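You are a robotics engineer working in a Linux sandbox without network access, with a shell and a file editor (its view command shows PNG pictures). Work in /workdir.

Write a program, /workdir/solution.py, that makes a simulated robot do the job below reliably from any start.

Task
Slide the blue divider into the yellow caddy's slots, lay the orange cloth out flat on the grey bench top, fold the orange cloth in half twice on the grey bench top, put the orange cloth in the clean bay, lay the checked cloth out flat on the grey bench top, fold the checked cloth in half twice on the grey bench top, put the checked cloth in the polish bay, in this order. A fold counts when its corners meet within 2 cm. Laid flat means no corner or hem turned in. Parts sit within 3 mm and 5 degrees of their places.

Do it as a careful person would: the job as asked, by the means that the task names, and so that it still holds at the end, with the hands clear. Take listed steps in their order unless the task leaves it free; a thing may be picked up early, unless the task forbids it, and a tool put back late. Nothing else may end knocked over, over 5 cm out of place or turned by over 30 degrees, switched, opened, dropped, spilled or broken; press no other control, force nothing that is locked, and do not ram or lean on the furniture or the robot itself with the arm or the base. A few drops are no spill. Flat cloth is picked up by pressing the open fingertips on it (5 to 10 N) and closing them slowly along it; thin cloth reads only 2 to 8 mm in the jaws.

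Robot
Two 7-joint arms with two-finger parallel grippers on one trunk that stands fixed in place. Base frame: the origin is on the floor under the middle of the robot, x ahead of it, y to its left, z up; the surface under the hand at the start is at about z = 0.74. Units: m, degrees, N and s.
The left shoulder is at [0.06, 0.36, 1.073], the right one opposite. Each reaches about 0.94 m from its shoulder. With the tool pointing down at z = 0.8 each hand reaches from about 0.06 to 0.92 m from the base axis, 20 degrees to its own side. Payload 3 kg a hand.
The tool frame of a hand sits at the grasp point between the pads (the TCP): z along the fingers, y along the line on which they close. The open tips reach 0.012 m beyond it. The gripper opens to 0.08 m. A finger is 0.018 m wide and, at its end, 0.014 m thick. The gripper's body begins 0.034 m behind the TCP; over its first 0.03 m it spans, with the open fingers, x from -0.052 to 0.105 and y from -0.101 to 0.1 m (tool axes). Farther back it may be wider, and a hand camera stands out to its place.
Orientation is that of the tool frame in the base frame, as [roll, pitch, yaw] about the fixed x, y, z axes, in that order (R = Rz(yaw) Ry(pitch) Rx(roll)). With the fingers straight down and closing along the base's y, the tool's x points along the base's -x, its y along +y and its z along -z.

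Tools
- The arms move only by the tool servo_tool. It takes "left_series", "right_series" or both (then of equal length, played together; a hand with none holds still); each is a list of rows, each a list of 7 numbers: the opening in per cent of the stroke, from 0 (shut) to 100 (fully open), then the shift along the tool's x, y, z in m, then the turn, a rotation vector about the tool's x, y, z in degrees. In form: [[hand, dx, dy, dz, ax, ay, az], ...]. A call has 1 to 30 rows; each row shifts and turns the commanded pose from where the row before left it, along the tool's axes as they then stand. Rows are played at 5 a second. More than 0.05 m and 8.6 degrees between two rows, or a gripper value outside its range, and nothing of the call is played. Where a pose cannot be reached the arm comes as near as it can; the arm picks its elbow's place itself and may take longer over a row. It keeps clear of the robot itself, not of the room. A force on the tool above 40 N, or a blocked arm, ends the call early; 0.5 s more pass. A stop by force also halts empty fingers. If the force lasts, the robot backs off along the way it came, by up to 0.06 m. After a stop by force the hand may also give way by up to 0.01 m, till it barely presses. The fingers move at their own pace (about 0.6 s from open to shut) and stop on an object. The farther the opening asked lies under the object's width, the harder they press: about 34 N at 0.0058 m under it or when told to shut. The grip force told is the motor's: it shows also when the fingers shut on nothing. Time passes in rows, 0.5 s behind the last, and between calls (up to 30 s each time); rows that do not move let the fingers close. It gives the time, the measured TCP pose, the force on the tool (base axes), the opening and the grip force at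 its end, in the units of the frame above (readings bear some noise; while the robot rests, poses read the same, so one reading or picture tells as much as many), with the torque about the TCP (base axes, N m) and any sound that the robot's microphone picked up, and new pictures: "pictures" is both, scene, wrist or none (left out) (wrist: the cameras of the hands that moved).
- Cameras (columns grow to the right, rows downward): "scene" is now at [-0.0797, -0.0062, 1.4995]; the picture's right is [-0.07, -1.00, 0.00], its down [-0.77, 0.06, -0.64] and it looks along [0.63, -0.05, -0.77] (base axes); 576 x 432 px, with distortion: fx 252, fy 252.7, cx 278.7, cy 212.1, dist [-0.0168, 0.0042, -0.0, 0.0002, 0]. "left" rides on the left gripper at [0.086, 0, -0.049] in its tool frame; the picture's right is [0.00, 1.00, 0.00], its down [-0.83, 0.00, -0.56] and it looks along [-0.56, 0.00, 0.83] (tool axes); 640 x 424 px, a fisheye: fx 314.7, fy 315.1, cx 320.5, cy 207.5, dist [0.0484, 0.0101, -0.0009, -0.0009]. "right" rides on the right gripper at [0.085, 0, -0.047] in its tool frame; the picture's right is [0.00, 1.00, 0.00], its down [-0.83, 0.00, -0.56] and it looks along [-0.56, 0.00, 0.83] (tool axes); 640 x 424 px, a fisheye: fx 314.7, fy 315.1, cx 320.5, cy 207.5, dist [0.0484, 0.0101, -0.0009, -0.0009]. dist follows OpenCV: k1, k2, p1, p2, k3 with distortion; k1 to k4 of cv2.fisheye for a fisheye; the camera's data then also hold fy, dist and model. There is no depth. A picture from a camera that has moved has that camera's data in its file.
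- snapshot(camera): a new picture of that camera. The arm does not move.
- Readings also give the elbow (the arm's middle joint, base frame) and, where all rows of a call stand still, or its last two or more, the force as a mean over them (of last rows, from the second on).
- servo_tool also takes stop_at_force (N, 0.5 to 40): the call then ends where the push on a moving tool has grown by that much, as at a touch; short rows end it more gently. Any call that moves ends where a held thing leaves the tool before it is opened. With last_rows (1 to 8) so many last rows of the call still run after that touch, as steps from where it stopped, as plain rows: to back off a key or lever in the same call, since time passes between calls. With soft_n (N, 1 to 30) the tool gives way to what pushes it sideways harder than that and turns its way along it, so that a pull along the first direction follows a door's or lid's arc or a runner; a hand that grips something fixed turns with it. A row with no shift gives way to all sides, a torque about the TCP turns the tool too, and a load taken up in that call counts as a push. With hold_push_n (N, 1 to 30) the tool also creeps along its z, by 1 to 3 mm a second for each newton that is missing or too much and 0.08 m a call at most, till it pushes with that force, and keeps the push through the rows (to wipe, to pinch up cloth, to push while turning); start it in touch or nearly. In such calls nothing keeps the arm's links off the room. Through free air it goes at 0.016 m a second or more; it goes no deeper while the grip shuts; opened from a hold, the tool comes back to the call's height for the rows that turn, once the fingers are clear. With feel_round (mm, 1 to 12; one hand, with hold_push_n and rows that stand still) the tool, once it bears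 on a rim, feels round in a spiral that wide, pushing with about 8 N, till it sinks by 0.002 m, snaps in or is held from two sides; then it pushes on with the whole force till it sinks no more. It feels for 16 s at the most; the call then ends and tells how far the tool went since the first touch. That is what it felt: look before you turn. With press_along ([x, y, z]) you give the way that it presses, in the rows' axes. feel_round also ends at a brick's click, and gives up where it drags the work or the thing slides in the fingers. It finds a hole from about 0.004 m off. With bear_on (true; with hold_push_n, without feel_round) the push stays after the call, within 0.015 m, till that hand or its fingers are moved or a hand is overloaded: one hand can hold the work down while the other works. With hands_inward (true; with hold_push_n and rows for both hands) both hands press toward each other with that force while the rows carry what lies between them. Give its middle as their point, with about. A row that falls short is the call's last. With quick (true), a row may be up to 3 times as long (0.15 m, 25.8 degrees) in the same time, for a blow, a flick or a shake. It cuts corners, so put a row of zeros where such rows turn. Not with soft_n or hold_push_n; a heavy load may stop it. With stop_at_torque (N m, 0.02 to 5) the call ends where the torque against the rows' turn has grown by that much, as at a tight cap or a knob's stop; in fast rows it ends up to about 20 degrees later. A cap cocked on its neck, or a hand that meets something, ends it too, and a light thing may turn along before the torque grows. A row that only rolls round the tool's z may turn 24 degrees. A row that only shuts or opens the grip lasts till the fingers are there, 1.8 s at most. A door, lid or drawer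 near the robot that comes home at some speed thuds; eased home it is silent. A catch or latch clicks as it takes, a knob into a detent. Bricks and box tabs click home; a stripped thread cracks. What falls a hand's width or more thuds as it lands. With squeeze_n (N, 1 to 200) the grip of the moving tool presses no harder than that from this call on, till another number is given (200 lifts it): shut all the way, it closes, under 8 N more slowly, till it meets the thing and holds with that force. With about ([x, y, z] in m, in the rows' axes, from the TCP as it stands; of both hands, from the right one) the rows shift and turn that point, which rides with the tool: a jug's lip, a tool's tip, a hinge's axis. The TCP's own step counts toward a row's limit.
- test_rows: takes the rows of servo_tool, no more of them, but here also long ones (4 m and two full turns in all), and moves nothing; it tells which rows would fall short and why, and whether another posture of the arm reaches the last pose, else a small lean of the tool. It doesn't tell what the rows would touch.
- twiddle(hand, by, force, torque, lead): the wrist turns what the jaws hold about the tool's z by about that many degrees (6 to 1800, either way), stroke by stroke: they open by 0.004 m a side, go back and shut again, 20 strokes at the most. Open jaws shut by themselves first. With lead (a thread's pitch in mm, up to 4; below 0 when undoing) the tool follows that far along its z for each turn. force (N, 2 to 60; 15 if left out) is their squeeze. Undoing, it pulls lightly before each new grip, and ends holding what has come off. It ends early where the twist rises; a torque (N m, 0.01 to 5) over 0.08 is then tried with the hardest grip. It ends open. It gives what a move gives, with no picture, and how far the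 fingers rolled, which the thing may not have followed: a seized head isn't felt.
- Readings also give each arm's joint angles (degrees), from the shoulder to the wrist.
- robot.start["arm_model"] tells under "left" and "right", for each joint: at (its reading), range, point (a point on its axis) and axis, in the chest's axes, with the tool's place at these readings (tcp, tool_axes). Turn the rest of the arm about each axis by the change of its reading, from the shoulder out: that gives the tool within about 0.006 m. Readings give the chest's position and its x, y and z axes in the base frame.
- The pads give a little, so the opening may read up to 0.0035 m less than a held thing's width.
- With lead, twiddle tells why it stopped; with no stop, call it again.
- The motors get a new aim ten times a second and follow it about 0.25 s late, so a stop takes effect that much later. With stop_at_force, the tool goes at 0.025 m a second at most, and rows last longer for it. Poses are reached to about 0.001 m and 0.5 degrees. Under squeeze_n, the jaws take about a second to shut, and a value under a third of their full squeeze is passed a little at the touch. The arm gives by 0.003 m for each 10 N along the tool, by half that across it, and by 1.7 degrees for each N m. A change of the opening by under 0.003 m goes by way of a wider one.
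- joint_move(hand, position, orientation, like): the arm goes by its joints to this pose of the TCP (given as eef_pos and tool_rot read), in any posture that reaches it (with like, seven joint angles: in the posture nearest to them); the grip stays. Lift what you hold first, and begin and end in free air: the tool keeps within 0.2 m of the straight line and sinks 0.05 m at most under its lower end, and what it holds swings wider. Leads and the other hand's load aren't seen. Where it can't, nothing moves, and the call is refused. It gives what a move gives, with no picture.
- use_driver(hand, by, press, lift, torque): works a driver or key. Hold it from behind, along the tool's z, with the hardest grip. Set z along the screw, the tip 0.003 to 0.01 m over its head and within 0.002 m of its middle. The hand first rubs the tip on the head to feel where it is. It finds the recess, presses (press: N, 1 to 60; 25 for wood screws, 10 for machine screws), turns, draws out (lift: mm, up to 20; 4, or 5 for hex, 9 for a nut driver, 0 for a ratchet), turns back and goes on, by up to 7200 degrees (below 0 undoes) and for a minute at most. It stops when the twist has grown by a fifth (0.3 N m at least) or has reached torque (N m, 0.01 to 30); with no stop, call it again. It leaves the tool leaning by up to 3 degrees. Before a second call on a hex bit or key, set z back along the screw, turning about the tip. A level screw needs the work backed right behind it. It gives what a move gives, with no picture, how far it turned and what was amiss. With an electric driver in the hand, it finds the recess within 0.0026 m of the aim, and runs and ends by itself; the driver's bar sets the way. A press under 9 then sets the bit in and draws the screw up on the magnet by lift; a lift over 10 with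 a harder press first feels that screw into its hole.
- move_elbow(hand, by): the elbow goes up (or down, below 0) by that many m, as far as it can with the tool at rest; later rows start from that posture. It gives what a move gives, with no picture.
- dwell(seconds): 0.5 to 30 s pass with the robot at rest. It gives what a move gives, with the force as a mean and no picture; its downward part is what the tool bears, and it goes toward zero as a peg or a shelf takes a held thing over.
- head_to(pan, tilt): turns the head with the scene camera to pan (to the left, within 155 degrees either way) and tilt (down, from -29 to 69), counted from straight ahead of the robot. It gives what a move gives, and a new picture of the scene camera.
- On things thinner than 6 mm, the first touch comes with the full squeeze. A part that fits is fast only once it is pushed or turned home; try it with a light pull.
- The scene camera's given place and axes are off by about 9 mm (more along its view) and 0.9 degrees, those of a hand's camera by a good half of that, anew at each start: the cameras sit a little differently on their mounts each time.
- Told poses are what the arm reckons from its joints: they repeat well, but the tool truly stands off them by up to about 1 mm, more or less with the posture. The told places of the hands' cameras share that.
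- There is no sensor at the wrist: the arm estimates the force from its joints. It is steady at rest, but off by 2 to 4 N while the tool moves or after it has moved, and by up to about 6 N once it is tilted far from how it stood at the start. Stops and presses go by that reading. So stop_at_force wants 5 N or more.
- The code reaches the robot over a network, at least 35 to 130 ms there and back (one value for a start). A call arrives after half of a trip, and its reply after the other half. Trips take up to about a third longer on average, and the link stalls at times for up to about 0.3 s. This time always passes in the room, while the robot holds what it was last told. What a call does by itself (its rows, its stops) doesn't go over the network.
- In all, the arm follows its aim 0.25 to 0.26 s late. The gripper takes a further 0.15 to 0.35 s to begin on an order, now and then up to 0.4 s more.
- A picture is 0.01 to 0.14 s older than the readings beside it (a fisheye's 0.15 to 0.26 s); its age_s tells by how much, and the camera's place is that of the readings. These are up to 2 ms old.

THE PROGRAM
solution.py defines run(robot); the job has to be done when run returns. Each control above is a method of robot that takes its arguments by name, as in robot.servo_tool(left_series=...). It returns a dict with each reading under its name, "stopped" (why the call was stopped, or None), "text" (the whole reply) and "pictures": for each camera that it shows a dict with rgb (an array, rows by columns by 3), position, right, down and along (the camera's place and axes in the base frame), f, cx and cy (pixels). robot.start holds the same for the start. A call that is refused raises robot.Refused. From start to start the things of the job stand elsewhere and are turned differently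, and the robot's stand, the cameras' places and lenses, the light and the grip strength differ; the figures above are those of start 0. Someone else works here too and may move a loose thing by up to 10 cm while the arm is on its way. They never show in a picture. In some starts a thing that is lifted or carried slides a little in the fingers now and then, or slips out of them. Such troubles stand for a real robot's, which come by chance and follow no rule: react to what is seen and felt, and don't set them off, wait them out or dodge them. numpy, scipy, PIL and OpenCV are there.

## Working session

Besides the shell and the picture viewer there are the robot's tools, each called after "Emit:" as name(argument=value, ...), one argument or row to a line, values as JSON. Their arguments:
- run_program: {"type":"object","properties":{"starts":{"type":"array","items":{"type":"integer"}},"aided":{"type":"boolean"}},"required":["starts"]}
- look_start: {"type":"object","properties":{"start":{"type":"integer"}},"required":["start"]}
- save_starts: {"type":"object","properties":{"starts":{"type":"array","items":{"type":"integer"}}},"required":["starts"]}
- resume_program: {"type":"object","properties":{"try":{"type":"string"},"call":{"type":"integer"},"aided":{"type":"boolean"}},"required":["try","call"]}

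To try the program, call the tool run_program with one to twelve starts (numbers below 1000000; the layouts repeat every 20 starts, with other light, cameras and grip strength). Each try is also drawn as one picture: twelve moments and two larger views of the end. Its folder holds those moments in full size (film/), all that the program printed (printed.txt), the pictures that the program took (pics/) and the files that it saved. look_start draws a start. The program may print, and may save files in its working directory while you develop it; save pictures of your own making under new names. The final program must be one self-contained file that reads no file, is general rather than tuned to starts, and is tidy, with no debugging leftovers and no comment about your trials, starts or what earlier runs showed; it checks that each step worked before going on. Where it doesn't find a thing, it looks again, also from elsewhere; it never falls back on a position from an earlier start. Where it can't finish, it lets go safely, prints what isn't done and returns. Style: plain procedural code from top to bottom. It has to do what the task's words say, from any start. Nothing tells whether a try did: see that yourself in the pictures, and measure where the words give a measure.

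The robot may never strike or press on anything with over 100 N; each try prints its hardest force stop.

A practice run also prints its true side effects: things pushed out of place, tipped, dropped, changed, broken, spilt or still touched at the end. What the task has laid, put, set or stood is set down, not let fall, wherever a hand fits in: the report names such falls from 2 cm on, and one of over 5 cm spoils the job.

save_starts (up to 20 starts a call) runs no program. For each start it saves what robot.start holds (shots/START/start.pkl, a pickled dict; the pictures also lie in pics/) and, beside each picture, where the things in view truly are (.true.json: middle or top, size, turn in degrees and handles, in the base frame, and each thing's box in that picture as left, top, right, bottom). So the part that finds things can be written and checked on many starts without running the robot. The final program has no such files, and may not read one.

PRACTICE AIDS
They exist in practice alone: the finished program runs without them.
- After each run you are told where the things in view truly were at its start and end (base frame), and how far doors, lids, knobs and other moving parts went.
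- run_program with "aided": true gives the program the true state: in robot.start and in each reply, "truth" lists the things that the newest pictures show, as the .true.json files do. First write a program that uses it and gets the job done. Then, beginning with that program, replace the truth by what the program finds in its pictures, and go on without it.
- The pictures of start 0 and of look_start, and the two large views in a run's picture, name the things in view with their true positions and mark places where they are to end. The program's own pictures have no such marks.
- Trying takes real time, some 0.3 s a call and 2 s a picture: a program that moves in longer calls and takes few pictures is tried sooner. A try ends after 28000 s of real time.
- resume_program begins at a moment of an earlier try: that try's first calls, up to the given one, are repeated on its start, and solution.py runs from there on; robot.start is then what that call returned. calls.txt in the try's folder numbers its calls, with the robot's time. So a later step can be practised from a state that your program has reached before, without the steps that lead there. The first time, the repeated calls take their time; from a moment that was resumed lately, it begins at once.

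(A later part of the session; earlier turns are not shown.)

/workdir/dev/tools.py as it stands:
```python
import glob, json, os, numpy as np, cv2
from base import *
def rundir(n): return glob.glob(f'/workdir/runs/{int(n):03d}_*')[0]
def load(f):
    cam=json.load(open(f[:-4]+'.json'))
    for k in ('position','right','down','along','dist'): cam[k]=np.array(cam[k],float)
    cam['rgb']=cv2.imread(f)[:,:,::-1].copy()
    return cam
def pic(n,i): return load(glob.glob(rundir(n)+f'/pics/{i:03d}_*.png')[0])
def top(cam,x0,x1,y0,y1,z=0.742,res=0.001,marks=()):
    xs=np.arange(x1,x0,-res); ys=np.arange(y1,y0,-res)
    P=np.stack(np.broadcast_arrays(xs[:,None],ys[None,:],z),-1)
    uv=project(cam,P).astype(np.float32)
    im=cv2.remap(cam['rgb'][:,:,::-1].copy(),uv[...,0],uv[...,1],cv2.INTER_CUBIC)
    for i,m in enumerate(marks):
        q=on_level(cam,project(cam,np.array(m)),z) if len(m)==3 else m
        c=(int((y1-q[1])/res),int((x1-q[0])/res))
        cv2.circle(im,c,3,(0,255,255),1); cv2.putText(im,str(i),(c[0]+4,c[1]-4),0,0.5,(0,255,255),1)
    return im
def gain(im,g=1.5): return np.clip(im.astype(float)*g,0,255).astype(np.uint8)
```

View /workdir/view/m.png

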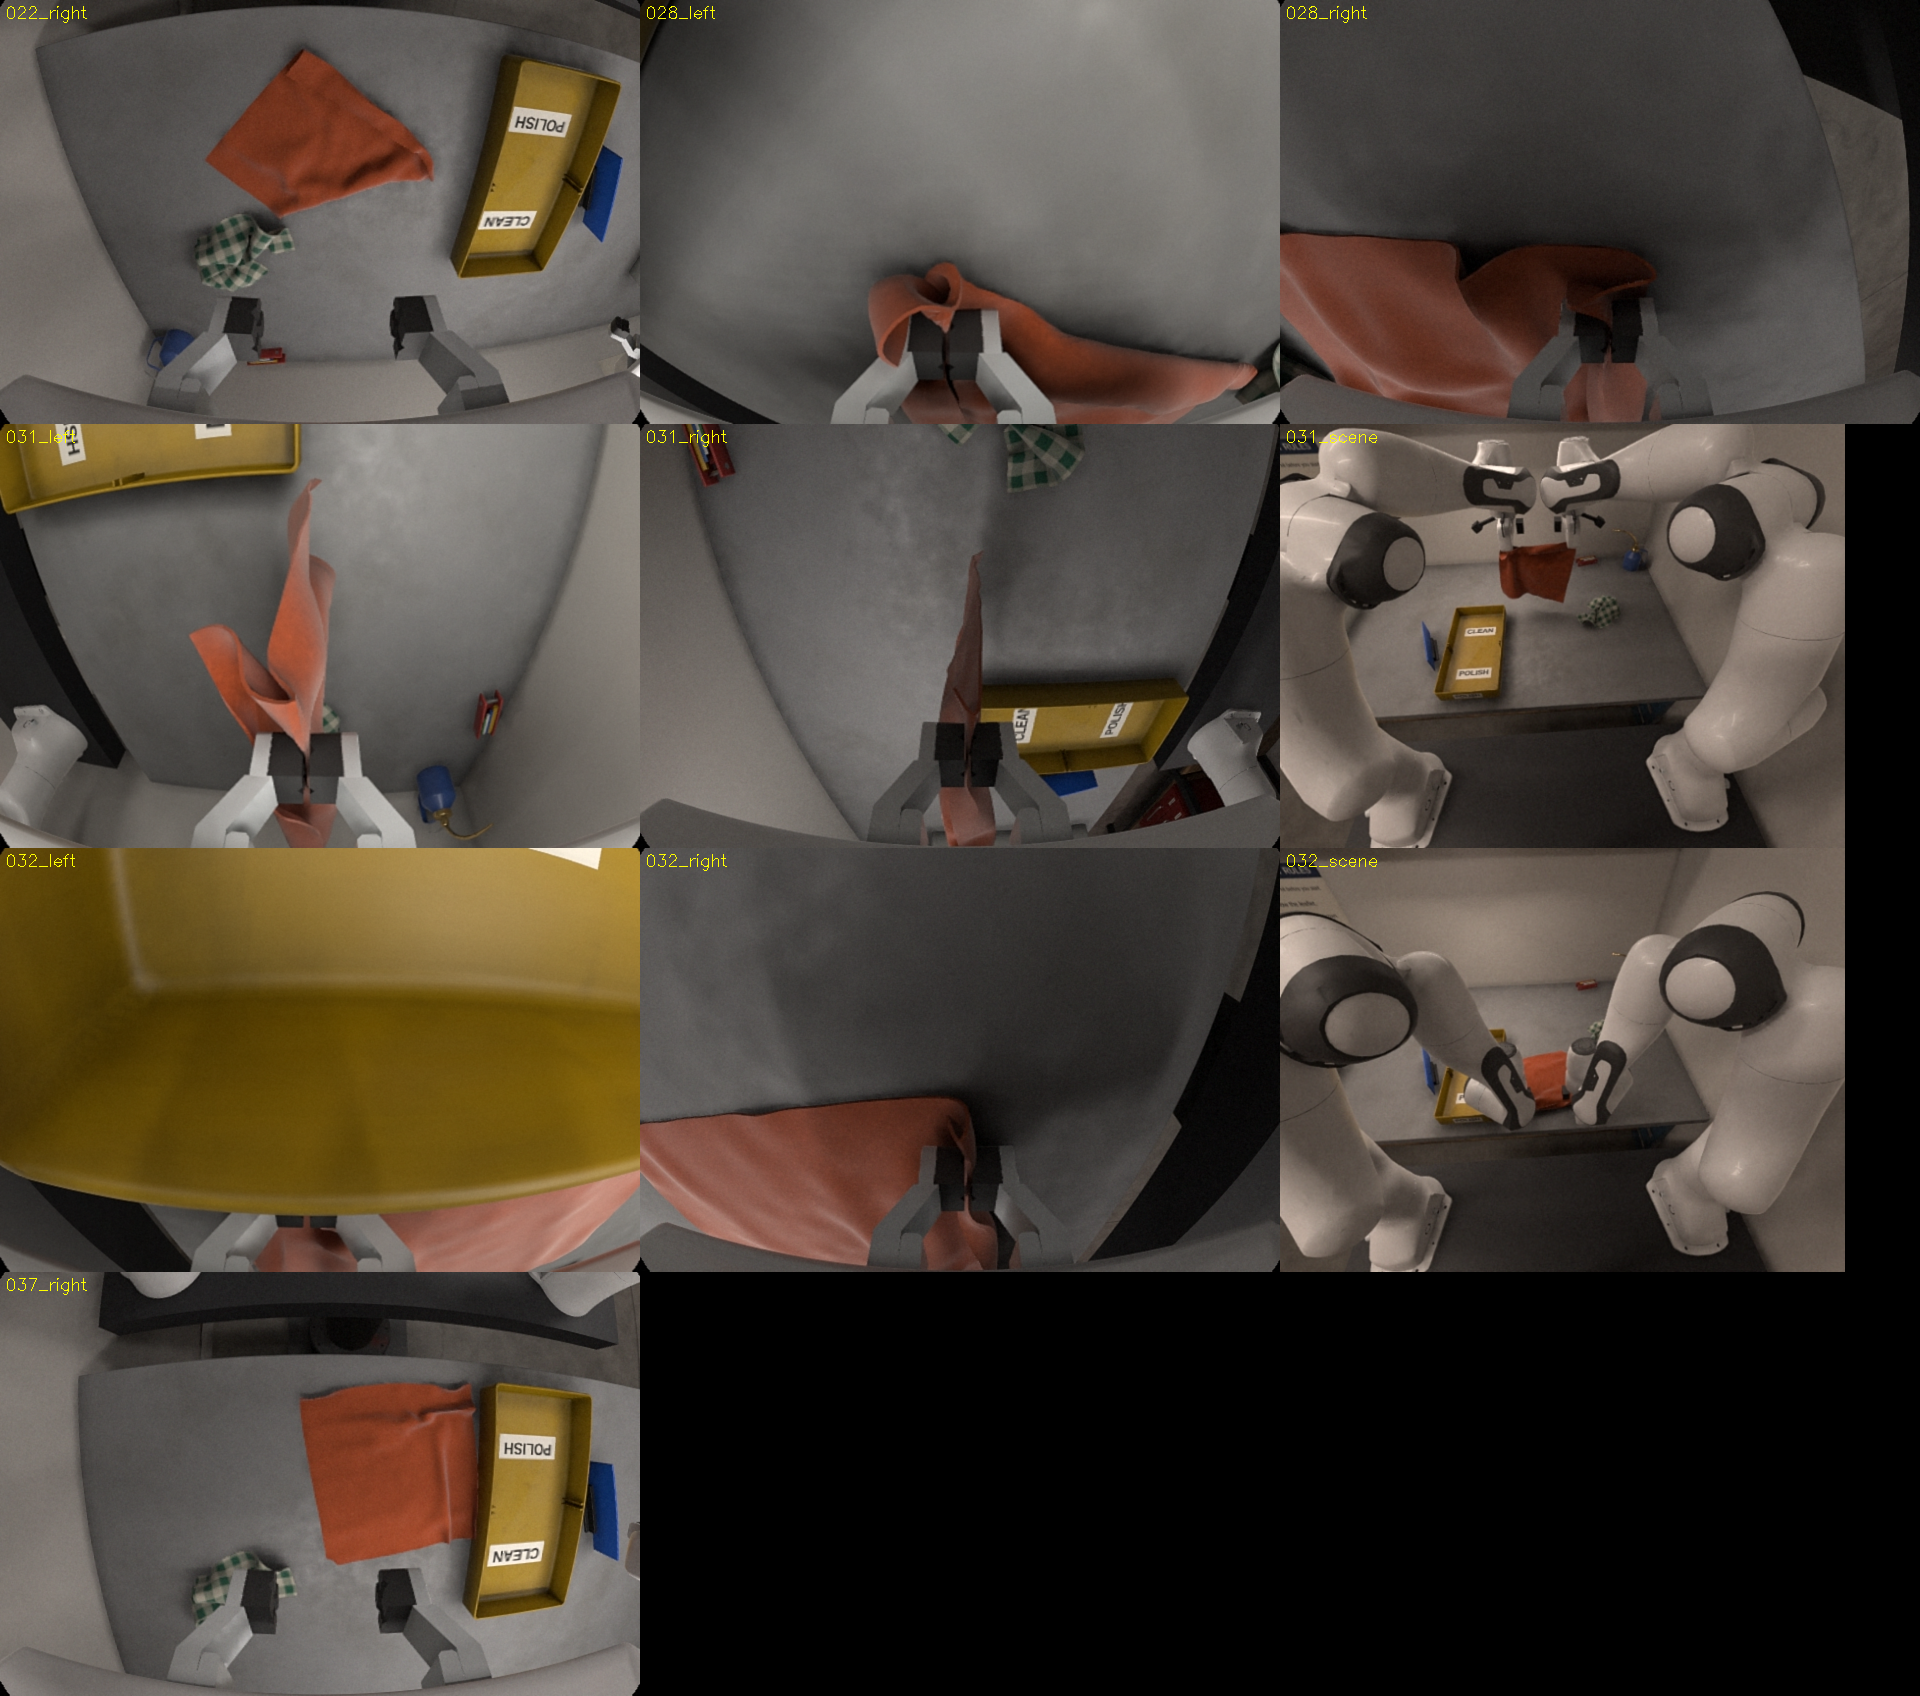

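Emit:
run_program(
  starts=[0,10,15,17],
  aided=true,
)

```text
start 0: the program ran to its end; ended at 30 s after 19 calls; force stops 0; side effects: none; picture: runs/004_start0/film.png
truly, at the start (base frame, m): blue divider middle [0.489, 0.421, 0.78], turned -70.0 degrees; orange cloth middle [0.412, -0.271, 0.758], its own corners [[0.389, -0.289, 0.741], [0.35, -0.206, 0.741], [0.438, -0.183, 0.741], [0.485, -0.351, 0.741]], 30% lying open; grey bench top top [0.645, 0.295, 0.74], turned 90.0 degrees; clean bay top [0.57, 0.25, 0.744], turned -180.0 degrees; checked cloth middle [0.638, -0.255, 0.757], its own corners [[0.694, -0.303, 0.744], [0.683, -0.192, 0.743], [0.63, -0.143, 0.744], [0.603, -0.316, 0.745]], 27% lying open; polish bay top [0.38, 0.25, 0.744], turned -180.0 degrees; yellow wiper caddy middle [0.475, 0.25, 0.767], turned -180.0 degrees; divider rest middle [0.489, 0.421, 0.751], turned -70.0 degrees
truly, at the end (base frame, m): blue divider middle [0.475, 0.25, 0.778], turned 180.0 degrees; orange cloth middle [0.412, -0.271, 0.758], its own corners [[0.389, -0.289, 0.741], [0.35, -0.206, 0.741], [0.438, -0.183, 0.741], [0.485, -0.351, 0.741]], 30% lying open; grey bench top top [0.645, 0.295, 0.74], turned 90.0 degrees; clean bay top [0.57, 0.25, 0.744], turned -180.0 degrees; checked cloth middle [0.638, -0.255, 0.757], its own corners [[0.694, -0.303, 0.744], [0.683, -0.192, 0.743], [0.63, -0.143, 0.744], [0.603, -0.316, 0.745]], 27% lying open; polish bay top [0.38, 0.25, 0.744], turned -180.0 degrees; yellow wiper caddy middle [0.475, 0.25, 0.767], turned -180.0 degrees; divider rest middle [0.489, 0.421, 0.751], turned -70.0 degrees
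 0.4212, 0.8499] [-179.9, 0.0, -160.0] F[-0.4, 0.4, 1.0] w0.0400 g0 | R [0.4752, -0.1912, 1.0204] [179.8, -23.7, -90.0] F[-0.2, 0.7, -0.8] w0.0799 g0
{'name': 'blue divider', 'centre': [0.489, 0.421, 0.78], 'size': [0.004, 0.19, 0.068], 'yaw': -70.0, 'tilt': 0, 'foot_top_z': [0.746, 0.814]}
down t=16.6 stop: None | L [0.4894, 0.4211, 0.7985] [-179.9, 0.0, -160.0] F[-0.1, -1.0, 1.1] w0.0400 g0 | R [0.4752, -0.1911, 1.0204] [179.8, -23.7, -90.0] F[0.5, 0.4, -0.7] w0.0799 g0
grip t=17.8 stop: None | L [0.489, 0.421, 0.7984] [180.0, -0.1, -160.0] F[-0.4, -1.4, 0.4] w0.0035 g34 | R [0.4752, -0.191, 1.0204] [179.8, -23.7, -90.0] F[0.4, -0.2, -0.9] w0.0799 g0
up t=19.4 stop: None | L [0.4894, 0.4213, 0.8805] [180.0, -0.1, -160.0] F[-0.8, 0.0, -1.4] w0.0035 g34 | R [0.4753, -0.191, 1.0204] [179.8, -23.7, -90.0] F[0.6, 0.1, -0.4] w0.0799 g0
{'name': 'blue divider', 'centre': [0.489, 0.421, 0.862], 'size': [0.004, 0.19, 0.068], 'yaw': -70.0, 'tilt': 0, 'foot_top_z': [0.828, 0.896]}
over t=23.0 stop: None | L [0.4753, 0.2494, 0.8801] [-179.9, -0.3, 90.2] F[1.0, 0.4, 0.1] w0.0035 g34 | R [0.3049, 0.0496, 0.9285] [-179.7, 4.8, -135.1] F[0.4, 1.1, -0.3] w0.0799 g0
over t=24.0 stop: None | L [0.4748, 0.2501, 0.8598] [-179.9, 0.2, 89.8] F[-0.5, 0.0, 0.2] w0.0035 g34 | R [0.305, 0.0495, 0.9287] [-179.8, 4.8, -135.0] F[1.4, -0.3, -0.3] w0.0799 g0
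{'name': 'blue divider', 'centre': [0.475, 0.25, 0.841], 'size': [0.004, 0.19, 0.068], 'yaw': 180.0, 'tilt': 0, 'foot_top_z': [0.807, 0.876]}
in t=27.8 stop: stopped in row 14 (left hand): the force on the tool changed by as much as was asked; the commanded pose now lies on the row's line, as far along as the tool got | L [0.4752, 0.2496, 0.7965] [-179.9, 0.1, 89.8] F[-0.5, 0.3, 0.7] w0.0035 g34 | R [0.305, 0.0495, 0.9286] [-179.8, 4.8, -135.0] F[1.3, 0.6, -0.5] w0.0799 g0
{'name': 'blue divider', 'centre': [0.475, 0.25, 0.841], 'size': [0.004, 0.19, 0.068], 'yaw': 180.0, 'tilt': 0, 'foot_top_z': [0.807, 0.876]}
open t=29.1 stop: None | L [0.4752, 0.2496, 0.7964] [-179.9, 0.1, 89.8] F[-0.4, 0.3, -0.2] w0.0316 g0 | R [0.3051, 0.0495, 0.9286] [-179.8, 4.8, -135.0] F[1.5, 0.4, -0.6] w0.0799 g0
{'name': 'blue divider', 'centre': [0.475, 0.25, 0.778], 'size': [0.004, 0.19, 0.068], 'yaw': 180.0, 'tilt': 0, 'foot_top_z': [0.744, 0.812]}
end t=30.4 stop: None | L [0.4737, 0.2503, 0.95] [179.8, 0.2, 90.3] F[-0.1, -0.2, -1.0] w0.0316 g0 | R [0.3052, 0.0495, 0.9286] [-179.8, 4.8, -135.0] F[0.8, 0.6, 0.3] w0.0799 g0
76.07656621932983
15:47:41

start 10: the program ran to its end; ended at 29 s after 19 calls; force stops 0; side effects: none; picture: runs/004_start10/film.png
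truly, at the start (base frame, m): blue divider middle [0.489, 0.349, 0.78], turned -58.0 degrees; orange cloth middle [0.412, -0.371, 0.758], its own corners [[0.389, -0.389, 0.741], [0.35, -0.306, 0.741], [0.438, -0.283, 0.741], [0.485, -0.451, 0.741]], 30% lying open; grey bench top top [0.645, 0.195, 0.74], turned 90.0 degrees; clean bay top [0.57, 0.15, 0.744], turned -180.0 degrees; checked cloth middle [0.638, -0.355, 0.757], its own corners [[0.694, -0.403, 0.744], [0.683, -0.292, 0.743], [0.63, -0.243, 0.744], [0.603, -0.416, 0.745]], 27% lying open; polish bay top [0.38, 0.15, 0.744], turned -180.0 degrees; yellow wiper caddy middle [0.475, 0.15, 0.767], turned -180.0 degrees; divider rest middle [0.489, 0.349, 0.751], turned -58.0 degrees
truly, at the end (base frame, m): blue divider middle [0.474, 0.15, 0.778], turned -180.0 degrees; orange cloth middle [0.412, -0.371, 0.758], its own corners [[0.389, -0.389, 0.741], [0.35, -0.306, 0.741], [0.438, -0.283, 0.741], [0.485, -0.451, 0.741]], 30% lying open; grey bench top top [0.645, 0.195, 0.74], turned 90.0 degrees; clean bay top [0.57, 0.15, 0.744], turned -180.0 degrees; checked cloth middle [0.638, -0.355, 0.757], its own corners [[0.694, -0.403, 0.744], [0.683, -0.292, 0.743], [0.63, -0.243, 0.744], [0.603, -0.416, 0.745]], 27% lying open; polish bay top [0.38, 0.15, 0.744], turned -180.0 degrees; yellow wiper caddy middle [0.475, 0.15, 0.767], turned -180.0 degrees; divider rest middle [0.489, 0.349, 0.751], turned -58.0 degrees
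, 0.3493, 0.8506] [-179.7, 0.1, -147.7] F[-1.4, 2.3, 0.2] w0.0400 g0 | R [0.4755, -0.2907, 1.0197] [180.0, -24.1, -90.4] F[0.0, 0.2, -0.9] w0.0800 g0
{'name': 'blue divider', 'centre': [0.489, 0.349, 0.78], 'size': [0.004, 0.19, 0.068], 'yaw': -58.0, 'tilt': 0, 'foot_top_z': [0.746, 0.814]}
down t=16.5 stop: None | L [0.4885, 0.349, 0.7996] [179.8, 0.0, -148.1] F[-0.9, 2.7, 0.5] w0.0400 g0 | R [0.4753, -0.2908, 1.0197] [180.0, -24.1, -90.4] F[-0.6, 0.4, -1.2] w0.0800 g0
grip t=17.7 stop: None | L [0.4885, 0.3489, 0.7996] [179.8, 0.0, -148.1] F[-0.9, 2.9, -0.2] w0.0035 g45 | R [0.4753, -0.2907, 1.0197] [180.0, -24.1, -90.4] F[-0.4, 0.0, -0.8] w0.0800 g0
up t=19.3 stop: None | L [0.4892, 0.3489, 0.8793] [179.8, 0.0, -148.1] F[0.4, 2.2, -2.1] w0.0035 g45 | R [0.4755, -0.2907, 1.0196] [180.0, -24.1, -90.4] F[0.3, 0.5, -1.0] w0.0800 g0
{'name': 'blue divider', 'centre': [0.49, 0.349, 0.86], 'size': [0.004, 0.19, 0.068], 'yaw': -58.0, 'tilt': 0, 'foot_top_z': [0.826, 0.894]}
over t=23.1 stop: None | L [0.4764, 0.1494, 0.8819] [179.8, 0.2, 90.3] F[-1.4, 1.2, -0.3] w0.0035 g45 | R [0.3035, -0.0502, 0.9309] [179.8, 5.0, -135.0] F[-0.9, -0.5, 0.4] w0.0800 g0
over t=24.1 stop: None | L [0.4771, 0.1508, 0.8595] [-179.8, 0.1, 89.8] F[-0.7, 1.5, -0.7] w0.0035 g45 | R [0.3041, -0.051, 0.9303] [179.7, 5.0, -134.9] F[-2.2, 0.8, 0.7] w0.0800 g0
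{'name': 'blue divider', 'centre': [0.477, 0.151, 0.84], 'size': [0.004, 0.19, 0.068], 'yaw': 180.0, 'tilt': 0, 'foot_top_z': [0.806, 0.874]}
in t=26.0 stop: stopped in row 5 (left hand): the force on the tool changed by as much as was asked; the commanded pose now lies on the row's line, as far along as the tool got | L [0.4772, 0.1508, 0.8485] [-179.7, 0.1, 89.9] F[-2.2, 0.0, 1.1] w0.0035 g45 | R [0.304, -0.0509, 0.9303] [179.7, 5.0, -134.9] F[-1.7, 1.9, 0.0] w0.0800 g0
{'name': 'blue divider', 'centre': [0.477, 0.151, 0.84], 'size': [0.004, 0.19, 0.068], 'yaw': 180.0, 'tilt': 0, 'foot_top_z': [0.806, 0.874]}
open t=27.4 stop: None | L [0.4772, 0.1508, 0.8484] [-179.7, 0.1, 89.9] F[-2.6, -1.2, -0.2] w0.0315 g0 | R [0.304, -0.0509, 0.9303] [179.7, 5.0, -134.9] F[-1.6, 2.3, -0.4] w0.0800 g0
{'name': 'blue divider', 'centre': [0.477, 0.15, 0.829], 'size': [0.004, 0.19, 0.068], 'yaw': 180.0, 'tilt': 0, 'foot_top_z': [0.795, 0.863]}
end t=28.6 stop: None | L [0.4758, 0.1494, 0.9498] [179.8, -0.2, 89.8] F[-1.5, 0.1, -0.5] w0.0315 g0 | R [0.3042, -0.0509, 0.9302] [179.7, 5.0, -134.9] F[-1.3, 1.5, 0.0] w0.0800 g0
71.4136712551117
15:47:39

start 15: the program ran to its end; ended at 30 s after 19 calls; force stops 0; side effects: none; picture: runs/004_start15/film.png
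truly, at the start (base frame, m): blue divider middle [0.597, 0.384, 0.78], turned -73.0 degrees; orange cloth middle [0.512, -0.321, 0.758], its own corners [[0.489, -0.339, 0.741], [0.45, -0.256, 0.741], [0.538, -0.233, 0.741], [0.585, -0.401, 0.741]], 30% lying open; grey bench top top [0.745, 0.245, 0.74], turned 90.0 degrees; clean bay top [0.67, 0.2, 0.744], turned -180.0 degrees; checked cloth middle [0.738, -0.305, 0.757], its own corners [[0.794, -0.353, 0.744], [0.783, -0.242, 0.743], [0.73, -0.193, 0.744], [0.703, -0.366, 0.745]], 27% lying open; polish bay top [0.48, 0.2, 0.744], turned -180.0 degrees; yellow wiper caddy middle [0.575, 0.2, 0.767], turned -180.0 degrees; divider rest middle [0.597, 0.384, 0.751], turned -73.0 degrees
truly, at the end (base frame, m): blue divider middle [0.575, 0.208, 0.804], turned 180.0 degrees; orange cloth middle [0.512, -0.321, 0.758], its own corners [[0.489, -0.339, 0.741], [0.45, -0.256, 0.741], [0.538, -0.233, 0.741], [0.585, -0.401, 0.741]], 30% lying open; grey bench top top [0.745, 0.245, 0.74], turned 90.0 degrees; clean bay top [0.67, 0.2, 0.744], turned -180.0 degrees; checked cloth middle [0.738, -0.305, 0.757], its own corners [[0.794, -0.353, 0.744], [0.783, -0.242, 0.743], [0.73, -0.193, 0.744], [0.703, -0.366, 0.745]], 27% lying open; polish bay top [0.48, 0.2, 0.744], turned -180.0 degrees; yellow wiper caddy middle [0.575, 0.2, 0.767], turned -180.0 degrees; divider rest middle [0.597, 0.384, 0.751], turned -73.0 degrees
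0.3836, 0.8499] [-180.0, 0.2, -163.1] F[-0.6, 0.5, -1.2] w0.0400 g0 | R [0.5753, -0.2414, 1.0206] [179.6, -24.3, -89.8] F[1.1, 1.3, -0.7] w0.0800 g0
{'name': 'blue divider', 'centre': [0.597, 0.384, 0.78], 'size': [0.004, 0.19, 0.068], 'yaw': -73.0, 'tilt': 0, 'foot_top_z': [0.746, 0.814]}
down t=16.9 stop: None | L [0.5965, 0.3844, 0.7995] [-179.7, -0.2, -163.1] F[-1.3, 0.9, 0.6] w0.0400 g0 | R [0.5752, -0.2413, 1.0206] [179.6, -24.3, -89.8] F[1.3, 1.1, -0.5] w0.0800 g0
grip t=18.3 stop: None | L [0.5962, 0.3842, 0.7991] [-179.7, -0.2, -163.1] F[-1.2, 1.3, 0.5] w0.0038 g28 | R [0.5753, -0.2413, 1.0206] [179.6, -24.3, -89.8] F[1.2, 1.3, -0.7] w0.0800 g0
up t=19.9 stop: None | L [0.5974, 0.3841, 0.8798] [-179.7, -0.3, -163.1] F[0.0, 2.0, -3.1] w0.0038 g28 | R [0.5755, -0.2412, 1.0205] [179.5, -24.3, -89.8] F[0.3, 0.5, -0.7] w0.0800 g0
{'name': 'blue divider', 'centre': [0.598, 0.384, 0.861], 'size': [0.004, 0.19, 0.068], 'yaw': -73.0, 'tilt': 0, 'foot_top_z': [0.827, 0.895]}
over t=23.4 stop: None | L [0.5753, 0.202, 0.8796] [-179.8, -0.2, 90.4] F[-0.6, 2.8, -1.4] w0.0038 g27 | R [0.4049, -0.0001, 0.9303] [-180.0, 5.4, -134.9] F[0.3, 0.6, 0.4] w0.0800 g0
over t=24.4 stop: None | L [0.5757, 0.2032, 0.8605] [179.7, -0.2, 89.9] F[-1.2, 2.1, -0.4] w0.0038 g28 | R [0.4046, 0.0, 0.9301] [179.9, 5.4, -134.8] F[-0.5, 0.8, -0.1] w0.0800 g0
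{'name': 'blue divider', 'centre': [0.576, 0.203, 0.841], 'size': [0.004, 0.19, 0.068], 'yaw': -180.0, 'tilt': 0, 'foot_top_z': [0.807, 0.875]}
in t=27.5 stop: stopped in row 11 (left hand): the force on the tool changed by as much as was asked; the commanded pose now lies on the row's line, as far along as the tool got | L [0.5751, 0.2024, 0.8216] [-180.0, -0.3, 89.8] F[0.2, 0.4, 1.1] w0.0038 g28 | R [0.4046, -0.0001, 0.93] [179.9, 5.4, -134.8] F[-0.6, -0.2, 0.3] w0.0800 g0
{'name': 'blue divider', 'centre': [0.576, 0.203, 0.841], 'size': [0.004, 0.19, 0.068], 'yaw': -180.0, 'tilt': 0, 'foot_top_z': [0.807, 0.875]}
open t=28.8 stop: None | L [0.5753, 0.2037, 0.8217] [-179.9, 0.2, 89.8] F[-1.2, 2.1, -0.7] w0.0316 g0 | R [0.4047, 0.0, 0.93] [179.9, 5.4, -134.8] F[-0.8, 0.2, 0.3] w0.0800 g0
{'name': 'blue divider', 'centre': [0.575, 0.207, 0.804], 'size': [0.004, 0.19, 0.068], 'yaw': 180.0, 'tilt': 17, 'foot_top_z': [0.744, 0.863]}
end t=30.2 stop: None | L [0.5745, 0.2019, 0.9504] [-180.0, -0.2, 90.2] F[-0.4, 2.1, -2.9] w0.0316 g0 | R [0.4045, 0.0, 0.9301] [179.9, 5.4, -134.8] F[0.3, 0.4, 0.0] w0.0800 g0
73.20301485061646
15:47:42

start 17: the program ran to its end; ended at 29 s after 19 calls; force stops 0; side effects: none; picture: runs/004_start17/film.png
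truly, at the start (base frame, m): blue divider middle [0.472, 0.364, 0.78], turned -81.0 degrees; orange cloth middle [0.462, -0.321, 0.758], its own corners [[0.439, -0.339, 0.741], [0.4, -0.256, 0.741], [0.488, -0.233, 0.741], [0.535, -0.401, 0.741]], 30% lying open; grey bench top top [0.695, 0.245, 0.74], turned 90.0 degrees; clean bay top [0.62, 0.2, 0.744], turned -180.0 degrees; checked cloth middle [0.688, -0.305, 0.757], its own corners [[0.744, -0.353, 0.744], [0.733, -0.242, 0.743], [0.68, -0.193, 0.744], [0.653, -0.366, 0.745]], 27% lying open; polish bay top [0.43, 0.2, 0.744], turned -180.0 degrees; yellow wiper caddy middle [0.525, 0.2, 0.767], turned -180.0 degrees; divider rest middle [0.472, 0.364, 0.751], turned -81.0 degrees
truly, at the end (base frame, m): blue divider middle [0.526, 0.2, 0.778], turned 180.0 degrees; orange cloth middle [0.462, -0.321, 0.758], its own corners [[0.439, -0.339, 0.741], [0.4, -0.256, 0.741], [0.488, -0.233, 0.741], [0.535, -0.401, 0.741]], 30% lying open; grey bench top top [0.695, 0.245, 0.74], turned 90.0 degrees; clean bay top [0.62, 0.2, 0.744], turned -180.0 degrees; checked cloth middle [0.688, -0.305, 0.757], its own corners [[0.744, -0.353, 0.744], [0.733, -0.242, 0.743], [0.68, -0.193, 0.744], [0.653, -0.366, 0.745]], 27% lying open; polish bay top [0.43, 0.2, 0.744], turned -180.0 degrees; yellow wiper caddy middle [0.525, 0.2, 0.767], turned -180.0 degrees; divider rest middle [0.472, 0.364, 0.751], turned -81.0 degrees
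12, 0.3636, 0.85] [179.7, 0.0, -170.9] F[-0.6, -0.5, 0.0] w0.0399 g0 | R [0.5253, -0.2411, 1.0197] [179.8, -24.4, -90.1] F[1.1, -0.3, 0.2] w0.0801 g0
{'name': 'blue divider', 'centre': [0.472, 0.364, 0.78], 'size': [0.004, 0.19, 0.068], 'yaw': -81.0, 'tilt': 0, 'foot_top_z': [0.746, 0.814]}
down t=17.2 stop: None | L [0.4726, 0.364, 0.7991] [-179.8, -0.2, -170.9] F[-1.0, -0.7, 0.8] w0.0399 g0 | R [0.5252, -0.2411, 1.0197] [179.8, -24.4, -90.1] F[1.1, -0.5, 0.1] w0.0801 g0
grip t=18.4 stop: None | L [0.4726, 0.3642, 0.799] [-179.8, -0.2, -170.9] F[-1.1, -0.3, 0.6] w0.0038 g21 | R [0.5253, -0.241, 1.0197] [179.8, -24.4, -90.1] F[1.1, -0.5, 0.1] w0.0801 g0
up t=20.0 stop: None | L [0.4709, 0.3637, 0.8795] [-179.8, -0.2, -170.9] F[-0.6, -1.0, -0.5] w0.0038 g21 | R [0.5254, -0.241, 1.0197] [179.8, -24.4, -90.1] F[0.9, 0.3, -0.6] w0.0801 g0
{'name': 'blue divider', 'centre': [0.47, 0.363, 0.86], 'size': [0.004, 0.19, 0.068], 'yaw': -81.0, 'tilt': 0, 'foot_top_z': [0.826, 0.894]}
over t=23.2 stop: None | L [0.5277, 0.1995, 0.8795] [179.6, -0.1, 90.1] F[-0.2, -0.4, -0.3] w0.0038 g22 | R [0.353, -0.0001, 0.9313] [179.9, 5.1, -134.8] F[0.7, 0.2, -0.2] w0.0801 g0
over t=24.2 stop: None | L [0.528, 0.2, 0.8603] [-179.9, -0.1, 89.7] F[-0.2, -0.8, 0.1] w0.0038 g22 | R [0.3535, -0.0004, 0.9315] [179.8, 5.1, -134.7] F[0.8, 1.5, 0.8] w0.0801 g0
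{'name': 'blue divider', 'centre': [0.528, 0.201, 0.841], 'size': [0.004, 0.19, 0.068], 'yaw': 180.0, 'tilt': 0, 'foot_top_z': [0.807, 0.875]}
in t=26.2 stop: stopped in row 5 (left hand): the force on the tool changed by as much as was asked; the commanded pose now lies on the row's line, as far along as the tool got | L [0.5284, 0.1999, 0.8481] [-179.9, -0.1, 89.7] F[0.1, -0.9, 0.4] w0.0038 g22 | R [0.3534, -0.0005, 0.9315] [179.8, 5.1, -134.7] F[1.3, 1.9, 1.0] w0.0801 g0
{'name': 'blue divider', 'centre': [0.528, 0.201, 0.841], 'size': [0.004, 0.19, 0.068], 'yaw': 180.0, 'tilt': 0, 'foot_top_z': [0.807, 0.875]}
open t=27.5 stop: None | L [0.5284, 0.2, 0.848] [-179.9, -0.1, 89.7] F[0.5, -0.8, -0.5] w0.0318 g0 | R [0.3534, -0.0004, 0.9315] [179.8, 5.1, -134.7] F[1.0, 2.3, 0.7] w0.0801 g0
{'name': 'blue divider', 'centre': [0.528, 0.2, 0.829], 'size': [0.004, 0.19, 0.068], 'yaw': 180.0, 'tilt': 0, 'foot_top_z': [0.795, 0.863]}
end t=28.7 stop: None | L [0.5273, 0.2005, 0.9499] [-180.0, 0.0, 90.1] F[-0.9, -0.9, -0.8] w0.0318 g0 | R [0.3535, -0.0003, 0.9314] [179.8, 5.1, -134.7] F[-1.1, 0.0, 0.2] w0.0801 g0
72.19599080085754
15:47:38
```

```bash
cd /workdir; ls runs; for i in 4 5 6 7; do head -1 runs/00$i*/printed.txt;  tail -n +9 runs/00$i*/printed.txt | sed 's/| R.*//; s/the commanded pose.*got//' | cut -c1-220; done; paste - - < /tmp/load.txt | awk '{printf "%s ", $2}'
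```

```text
002_start0
003_start0
004_start0
004_start10
004_start15
004_start17
==> runs/004_start0/printed.txt <==
15:46:25

==> runs/004_start10/printed.txt <==
15:46:28

==> runs/004_start15/printed.txt <==
15:46:29

==> runs/004_start17/printed.txt <==
15:46:26
==> runs/004_start0/printed.txt <==
down t=16.6 stop: None | L [0.4894, 0.4211, 0.7985] [-179.9, 0.0, -160.0] F[-0.1, -1.0, 1.1] w0.0400 g0 
grip t=17.8 stop: None | L [0.489, 0.421, 0.7984] [180.0, -0.1, -160.0] F[-0.4, -1.4, 0.4] w0.0035 g34 
up t=19.4 stop: None | L [0.4894, 0.4213, 0.8805] [180.0, -0.1, -160.0] F[-0.8, 0.0, -1.4] w0.0035 g34 
{'name': 'blue divider', 'centre': [0.489, 0.421, 0.862], 'size': [0.004, 0.19, 0.068], 'yaw': -70.0, 'tilt': 0, 'foot_top_z': [0.828, 0.896]}
over t=23.0 stop: None | L [0.4753, 0.2494, 0.8801] [-179.9, -0.3, 90.2] F[1.0, 0.4, 0.1] w0.0035 g34 
over t=24.0 stop: None | L [0.4748, 0.2501, 0.8598] [-179.9, 0.2, 89.8] F[-0.5, 0.0, 0.2] w0.0035 g34 
{'name': 'blue divider', 'centre': [0.475, 0.25, 0.841], 'size': [0.004, 0.19, 0.068], 'yaw': 180.0, 'tilt': 0, 'foot_top_z': [0.807, 0.876]}
in t=27.8 stop: stopped in row 14 (left hand): the force on the tool changed by as much as was asked;  | L [0.4752, 0.2496, 0.7965] [-179.9, 0.1, 89.8] F[-0.5, 0.3, 0.7] w0.0035 g34 
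{'name': 'blue divider', 'centre': [0.475, 0.25, 0.841], 'size': [0.004, 0.19, 0.068], 'yaw': 180.0, 'tilt': 0, 'foot_top_z': [0.807, 0.876]}
open t=29.1 stop: None | L [0.4752, 0.2496, 0.7964] [-179.9, 0.1, 89.8] F[-0.4, 0.3, -0.2] w0.0316 g0 
{'name': 'blue divider', 'centre': [0.475, 0.25, 0.778], 'size': [0.004, 0.19, 0.068], 'yaw': 180.0, 'tilt': 0, 'foot_top_z': [0.744, 0.812]}
end t=30.4 stop: None | L [0.4737, 0.2503, 0.95] [179.8, 0.2, 90.3] F[-0.1, -0.2, -1.0] w0.0316 g0 
76.07656621932983
15:47:41

==> runs/004_start10/printed.txt <==
down t=16.5 stop: None | L [0.4885, 0.349, 0.7996] [179.8, 0.0, -148.1] F[-0.9, 2.7, 0.5] w0.0400 g0 
grip t=17.7 stop: None | L [0.4885, 0.3489, 0.7996] [179.8, 0.0, -148.1] F[-0.9, 2.9, -0.2] w0.0035 g45 
up t=19.3 stop: None | L [0.4892, 0.3489, 0.8793] [179.8, 0.0, -148.1] F[0.4, 2.2, -2.1] w0.0035 g45 
{'name': 'blue divider', 'centre': [0.49, 0.349, 0.86], 'size': [0.004, 0.19, 0.068], 'yaw': -58.0, 'tilt': 0, 'foot_top_z': [0.826, 0.894]}
over t=23.1 stop: None | L [0.4764, 0.1494, 0.8819] [179.8, 0.2, 90.3] F[-1.4, 1.2, -0.3] w0.0035 g45 
over t=24.1 stop: None | L [0.4771, 0.1508, 0.8595] [-179.8, 0.1, 89.8] F[-0.7, 1.5, -0.7] w0.0035 g45 
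{'name': 'blue divider', 'centre': [0.477, 0.151, 0.84], 'size': [0.004, 0.19, 0.068], 'yaw': 180.0, 'tilt': 0, 'foot_top_z': [0.806, 0.874]}
in t=26.0 stop: stopped in row 5 (left hand): the force on the tool changed by as much as was asked;  | L [0.4772, 0.1508, 0.8485] [-179.7, 0.1, 89.9] F[-2.2, 0.0, 1.1] w0.0035 g45 
{'name': 'blue divider', 'centre': [0.477, 0.151, 0.84], 'size': [0.004, 0.19, 0.068], 'yaw': 180.0, 'tilt': 0, 'foot_top_z': [0.806, 0.874]}
open t=27.4 stop: None | L [0.4772, 0.1508, 0.8484] [-179.7, 0.1, 89.9] F[-2.6, -1.2, -0.2] w0.0315 g0 
{'name': 'blue divider', 'centre': [0.477, 0.15, 0.829], 'size': [0.004, 0.19, 0.068], 'yaw': 180.0, 'tilt': 0, 'foot_top_z': [0.795, 0.863]}
end t=28.6 stop: None | L [0.4758, 0.1494, 0.9498] [179.8, -0.2, 89.8] F[-1.5, 0.1, -0.5] w0.0315 g0 
71.4136712551117
15:47:39

==> runs/004_start15/printed.txt <==
down t=16.9 stop: None | L [0.5965, 0.3844, 0.7995] [-179.7, -0.2, -163.1] F[-1.3, 0.9, 0.6] w0.0400 g0 
grip t=18.3 stop: None | L [0.5962, 0.3842, 0.7991] [-179.7, -0.2, -163.1] F[-1.2, 1.3, 0.5] w0.0038 g28 
up t=19.9 stop: None | L [0.5974, 0.3841, 0.8798] [-179.7, -0.3, -163.1] F[0.0, 2.0, -3.1] w0.0038 g28 
{'name': 'blue divider', 'centre': [0.598, 0.384, 0.861], 'size': [0.004, 0.19, 0.068], 'yaw': -73.0, 'tilt': 0, 'foot_top_z': [0.827, 0.895]}
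over t=23.4 stop: None | L [0.5753, 0.202, 0.8796] [-179.8, -0.2, 90.4] F[-0.6, 2.8, -1.4] w0.0038 g27 
over t=24.4 stop: None | L [0.5757, 0.2032, 0.8605] [179.7, -0.2, 89.9] F[-1.2, 2.1, -0.4] w0.0038 g28 
{'name': 'blue divider', 'centre': [0.576, 0.203, 0.841], 'size': [0.004, 0.19, 0.068], 'yaw': -180.0, 'tilt': 0, 'foot_top_z': [0.807, 0.875]}
in t=27.5 stop: stopped in row 11 (left hand): the force on the tool changed by as much as was asked;  | L [0.5751, 0.2024, 0.8216] [-180.0, -0.3, 89.8] F[0.2, 0.4, 1.1] w0.0038 g28 
{'name': 'blue divider', 'centre': [0.576, 0.203, 0.841], 'size': [0.004, 0.19, 0.068], 'yaw': -180.0, 'tilt': 0, 'foot_top_z': [0.807, 0.875]}
open t=28.8 stop: None | L [0.5753, 0.2037, 0.8217] [-179.9, 0.2, 89.8] F[-1.2, 2.1, -0.7] w0.0316 g0 
{'name': 'blue divider', 'centre': [0.575, 0.207, 0.804], 'size': [0.004, 0.19, 0.068], 'yaw': 180.0, 'tilt': 17, 'foot_top_z': [0.744, 0.863]}
end t=30.2 stop: None | L [0.5745, 0.2019, 0.9504] [-180.0, -0.2, 90.2] F[-0.4, 2.1, -2.9] w0.0316 g0 
73.20301485061646
15:47:42

==> runs/004_start17/printed.txt <==
down t=17.2 stop: None | L [0.4726, 0.364, 0.7991] [-179.8, -0.2, -170.9] F[-1.0, -0.7, 0.8] w0.0399 g0 
grip t=18.4 stop: None | L [0.4726, 0.3642, 0.799] [-179.8, -0.2, -170.9] F[-1.1, -0.3, 0.6] w0.0038 g21 
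up t=20.0 stop: None | L [0.4709, 0.3637, 0.8795] [-179.8, -0.2, -170.9] F[-0.6, -1.0, -0.5] w0.0038 g21 
{'name': 'blue divider', 'centre': [0.47, 0.363, 0.86], 'size': [0.004, 0.19, 0.068], 'yaw': -81.0, 'tilt': 0, 'foot_top_z': [0.826, 0.894]}
over t=23.2 stop: None | L [0.5277, 0.1995, 0.8795] [179.6, -0.1, 90.1] F[-0.2, -0.4, -0.3] w0.0038 g22 
over t=24.2 stop: None | L [0.528, 0.2, 0.8603] [-179.9, -0.1, 89.7] F[-0.2, -0.8, 0.1] w0.0038 g22 
{'name': 'blue divider', 'centre': [0.528, 0.201, 0.841], 'size': [0.004, 0.19, 0.068], 'yaw': 180.0, 'tilt': 0, 'foot_top_z': [0.807, 0.875]}
in t=26.2 stop: stopped in row 5 (left hand): the force on the tool changed by as much as was asked;  | L [0.5284, 0.1999, 0.8481] [-179.9, -0.1, 89.7] F[0.1, -0.9, 0.4] w0.0038 g22 
{'name': 'blue divider', 'centre': [0.528, 0.201, 0.841], 'size': [0.004, 0.19, 0.068], 'yaw': 180.0, 'tilt': 0, 'foot_top_z': [0.807, 0.875]}
open t=27.5 stop: None | L [0.5284, 0.2, 0.848] [-179.9, -0.1, 89.7] F[0.5, -0.8, -0.5] w0.0318 g0 
{'name': 'blue divider', 'centre': [0.528, 0.2, 0.829], 'size': [0.004, 0.19, 0.068], 'yaw': 180.0, 'tilt': 0, 'foot_top_z': [0.795, 0.863]}
end t=28.7 stop: None | L [0.5273, 0.2005, 0.9499] [-180.0, 0.0, 90.1] F[-0.9, -0.9, -0.8] w0.0318 g0 
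72.19599080085754
15:47:38
0.02 0.02 0.02 0.01 0.08 0.14 0.12 0.10 0.09 0.07 0.06 0.05 0.04 head: cannot open 'runs/005*/printed.txt' for reading: No such file or directory
tail: cannot open 'runs/005*/printed.txt' for reading: No such file or directory
head: cannot open 'runs/006*/printed.txt' for reading: No such file or directory
tail: cannot open 'runs/006*/printed.txt' for reading: No such file or directory
head: cannot open 'runs/007*/printed.txt' for reading: No such file or directory
tail: cannot open 'runs/007*/printed.txt' for reading: No such file or directory
```

```bash
cd /workdir/dev; sed -i 's#d=glob.glob(f./workdir/runs/{int(sys.argv\[1\]):03d}_\*.)\[0\]#a=sys.argv[1].split(":"); d=glob.glob("/workdir/runs/%03d_start%s"%(int(a[0]),a[1] if len(a)>1 else "*"))[0]#' mont.py; sed -i 's#^def rundir.*#def rundir(n):\n    a=str(n).split(":"); return glob.glob("/workdir/runs/%03d_start%s"%(int(a[0]),a[1] if len(a)>1 else "*"))[0]#' tools.py; ls ../runs/004_start17/pics | grep png | tr '\n' ' '; python3 mont.py 4:17 1-17
```

```text
000_left.png 000_right.png 000_scene.png 001_left.png 001_right.png 001_scene.png 002_left.png 003_left.png 004_left.png 004_right.png 006_left.png 007_left.png 012_left.png 016_right.png 017_left.png 018_scene.png 019_left.png 020_right.png 022_left.png 12
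```

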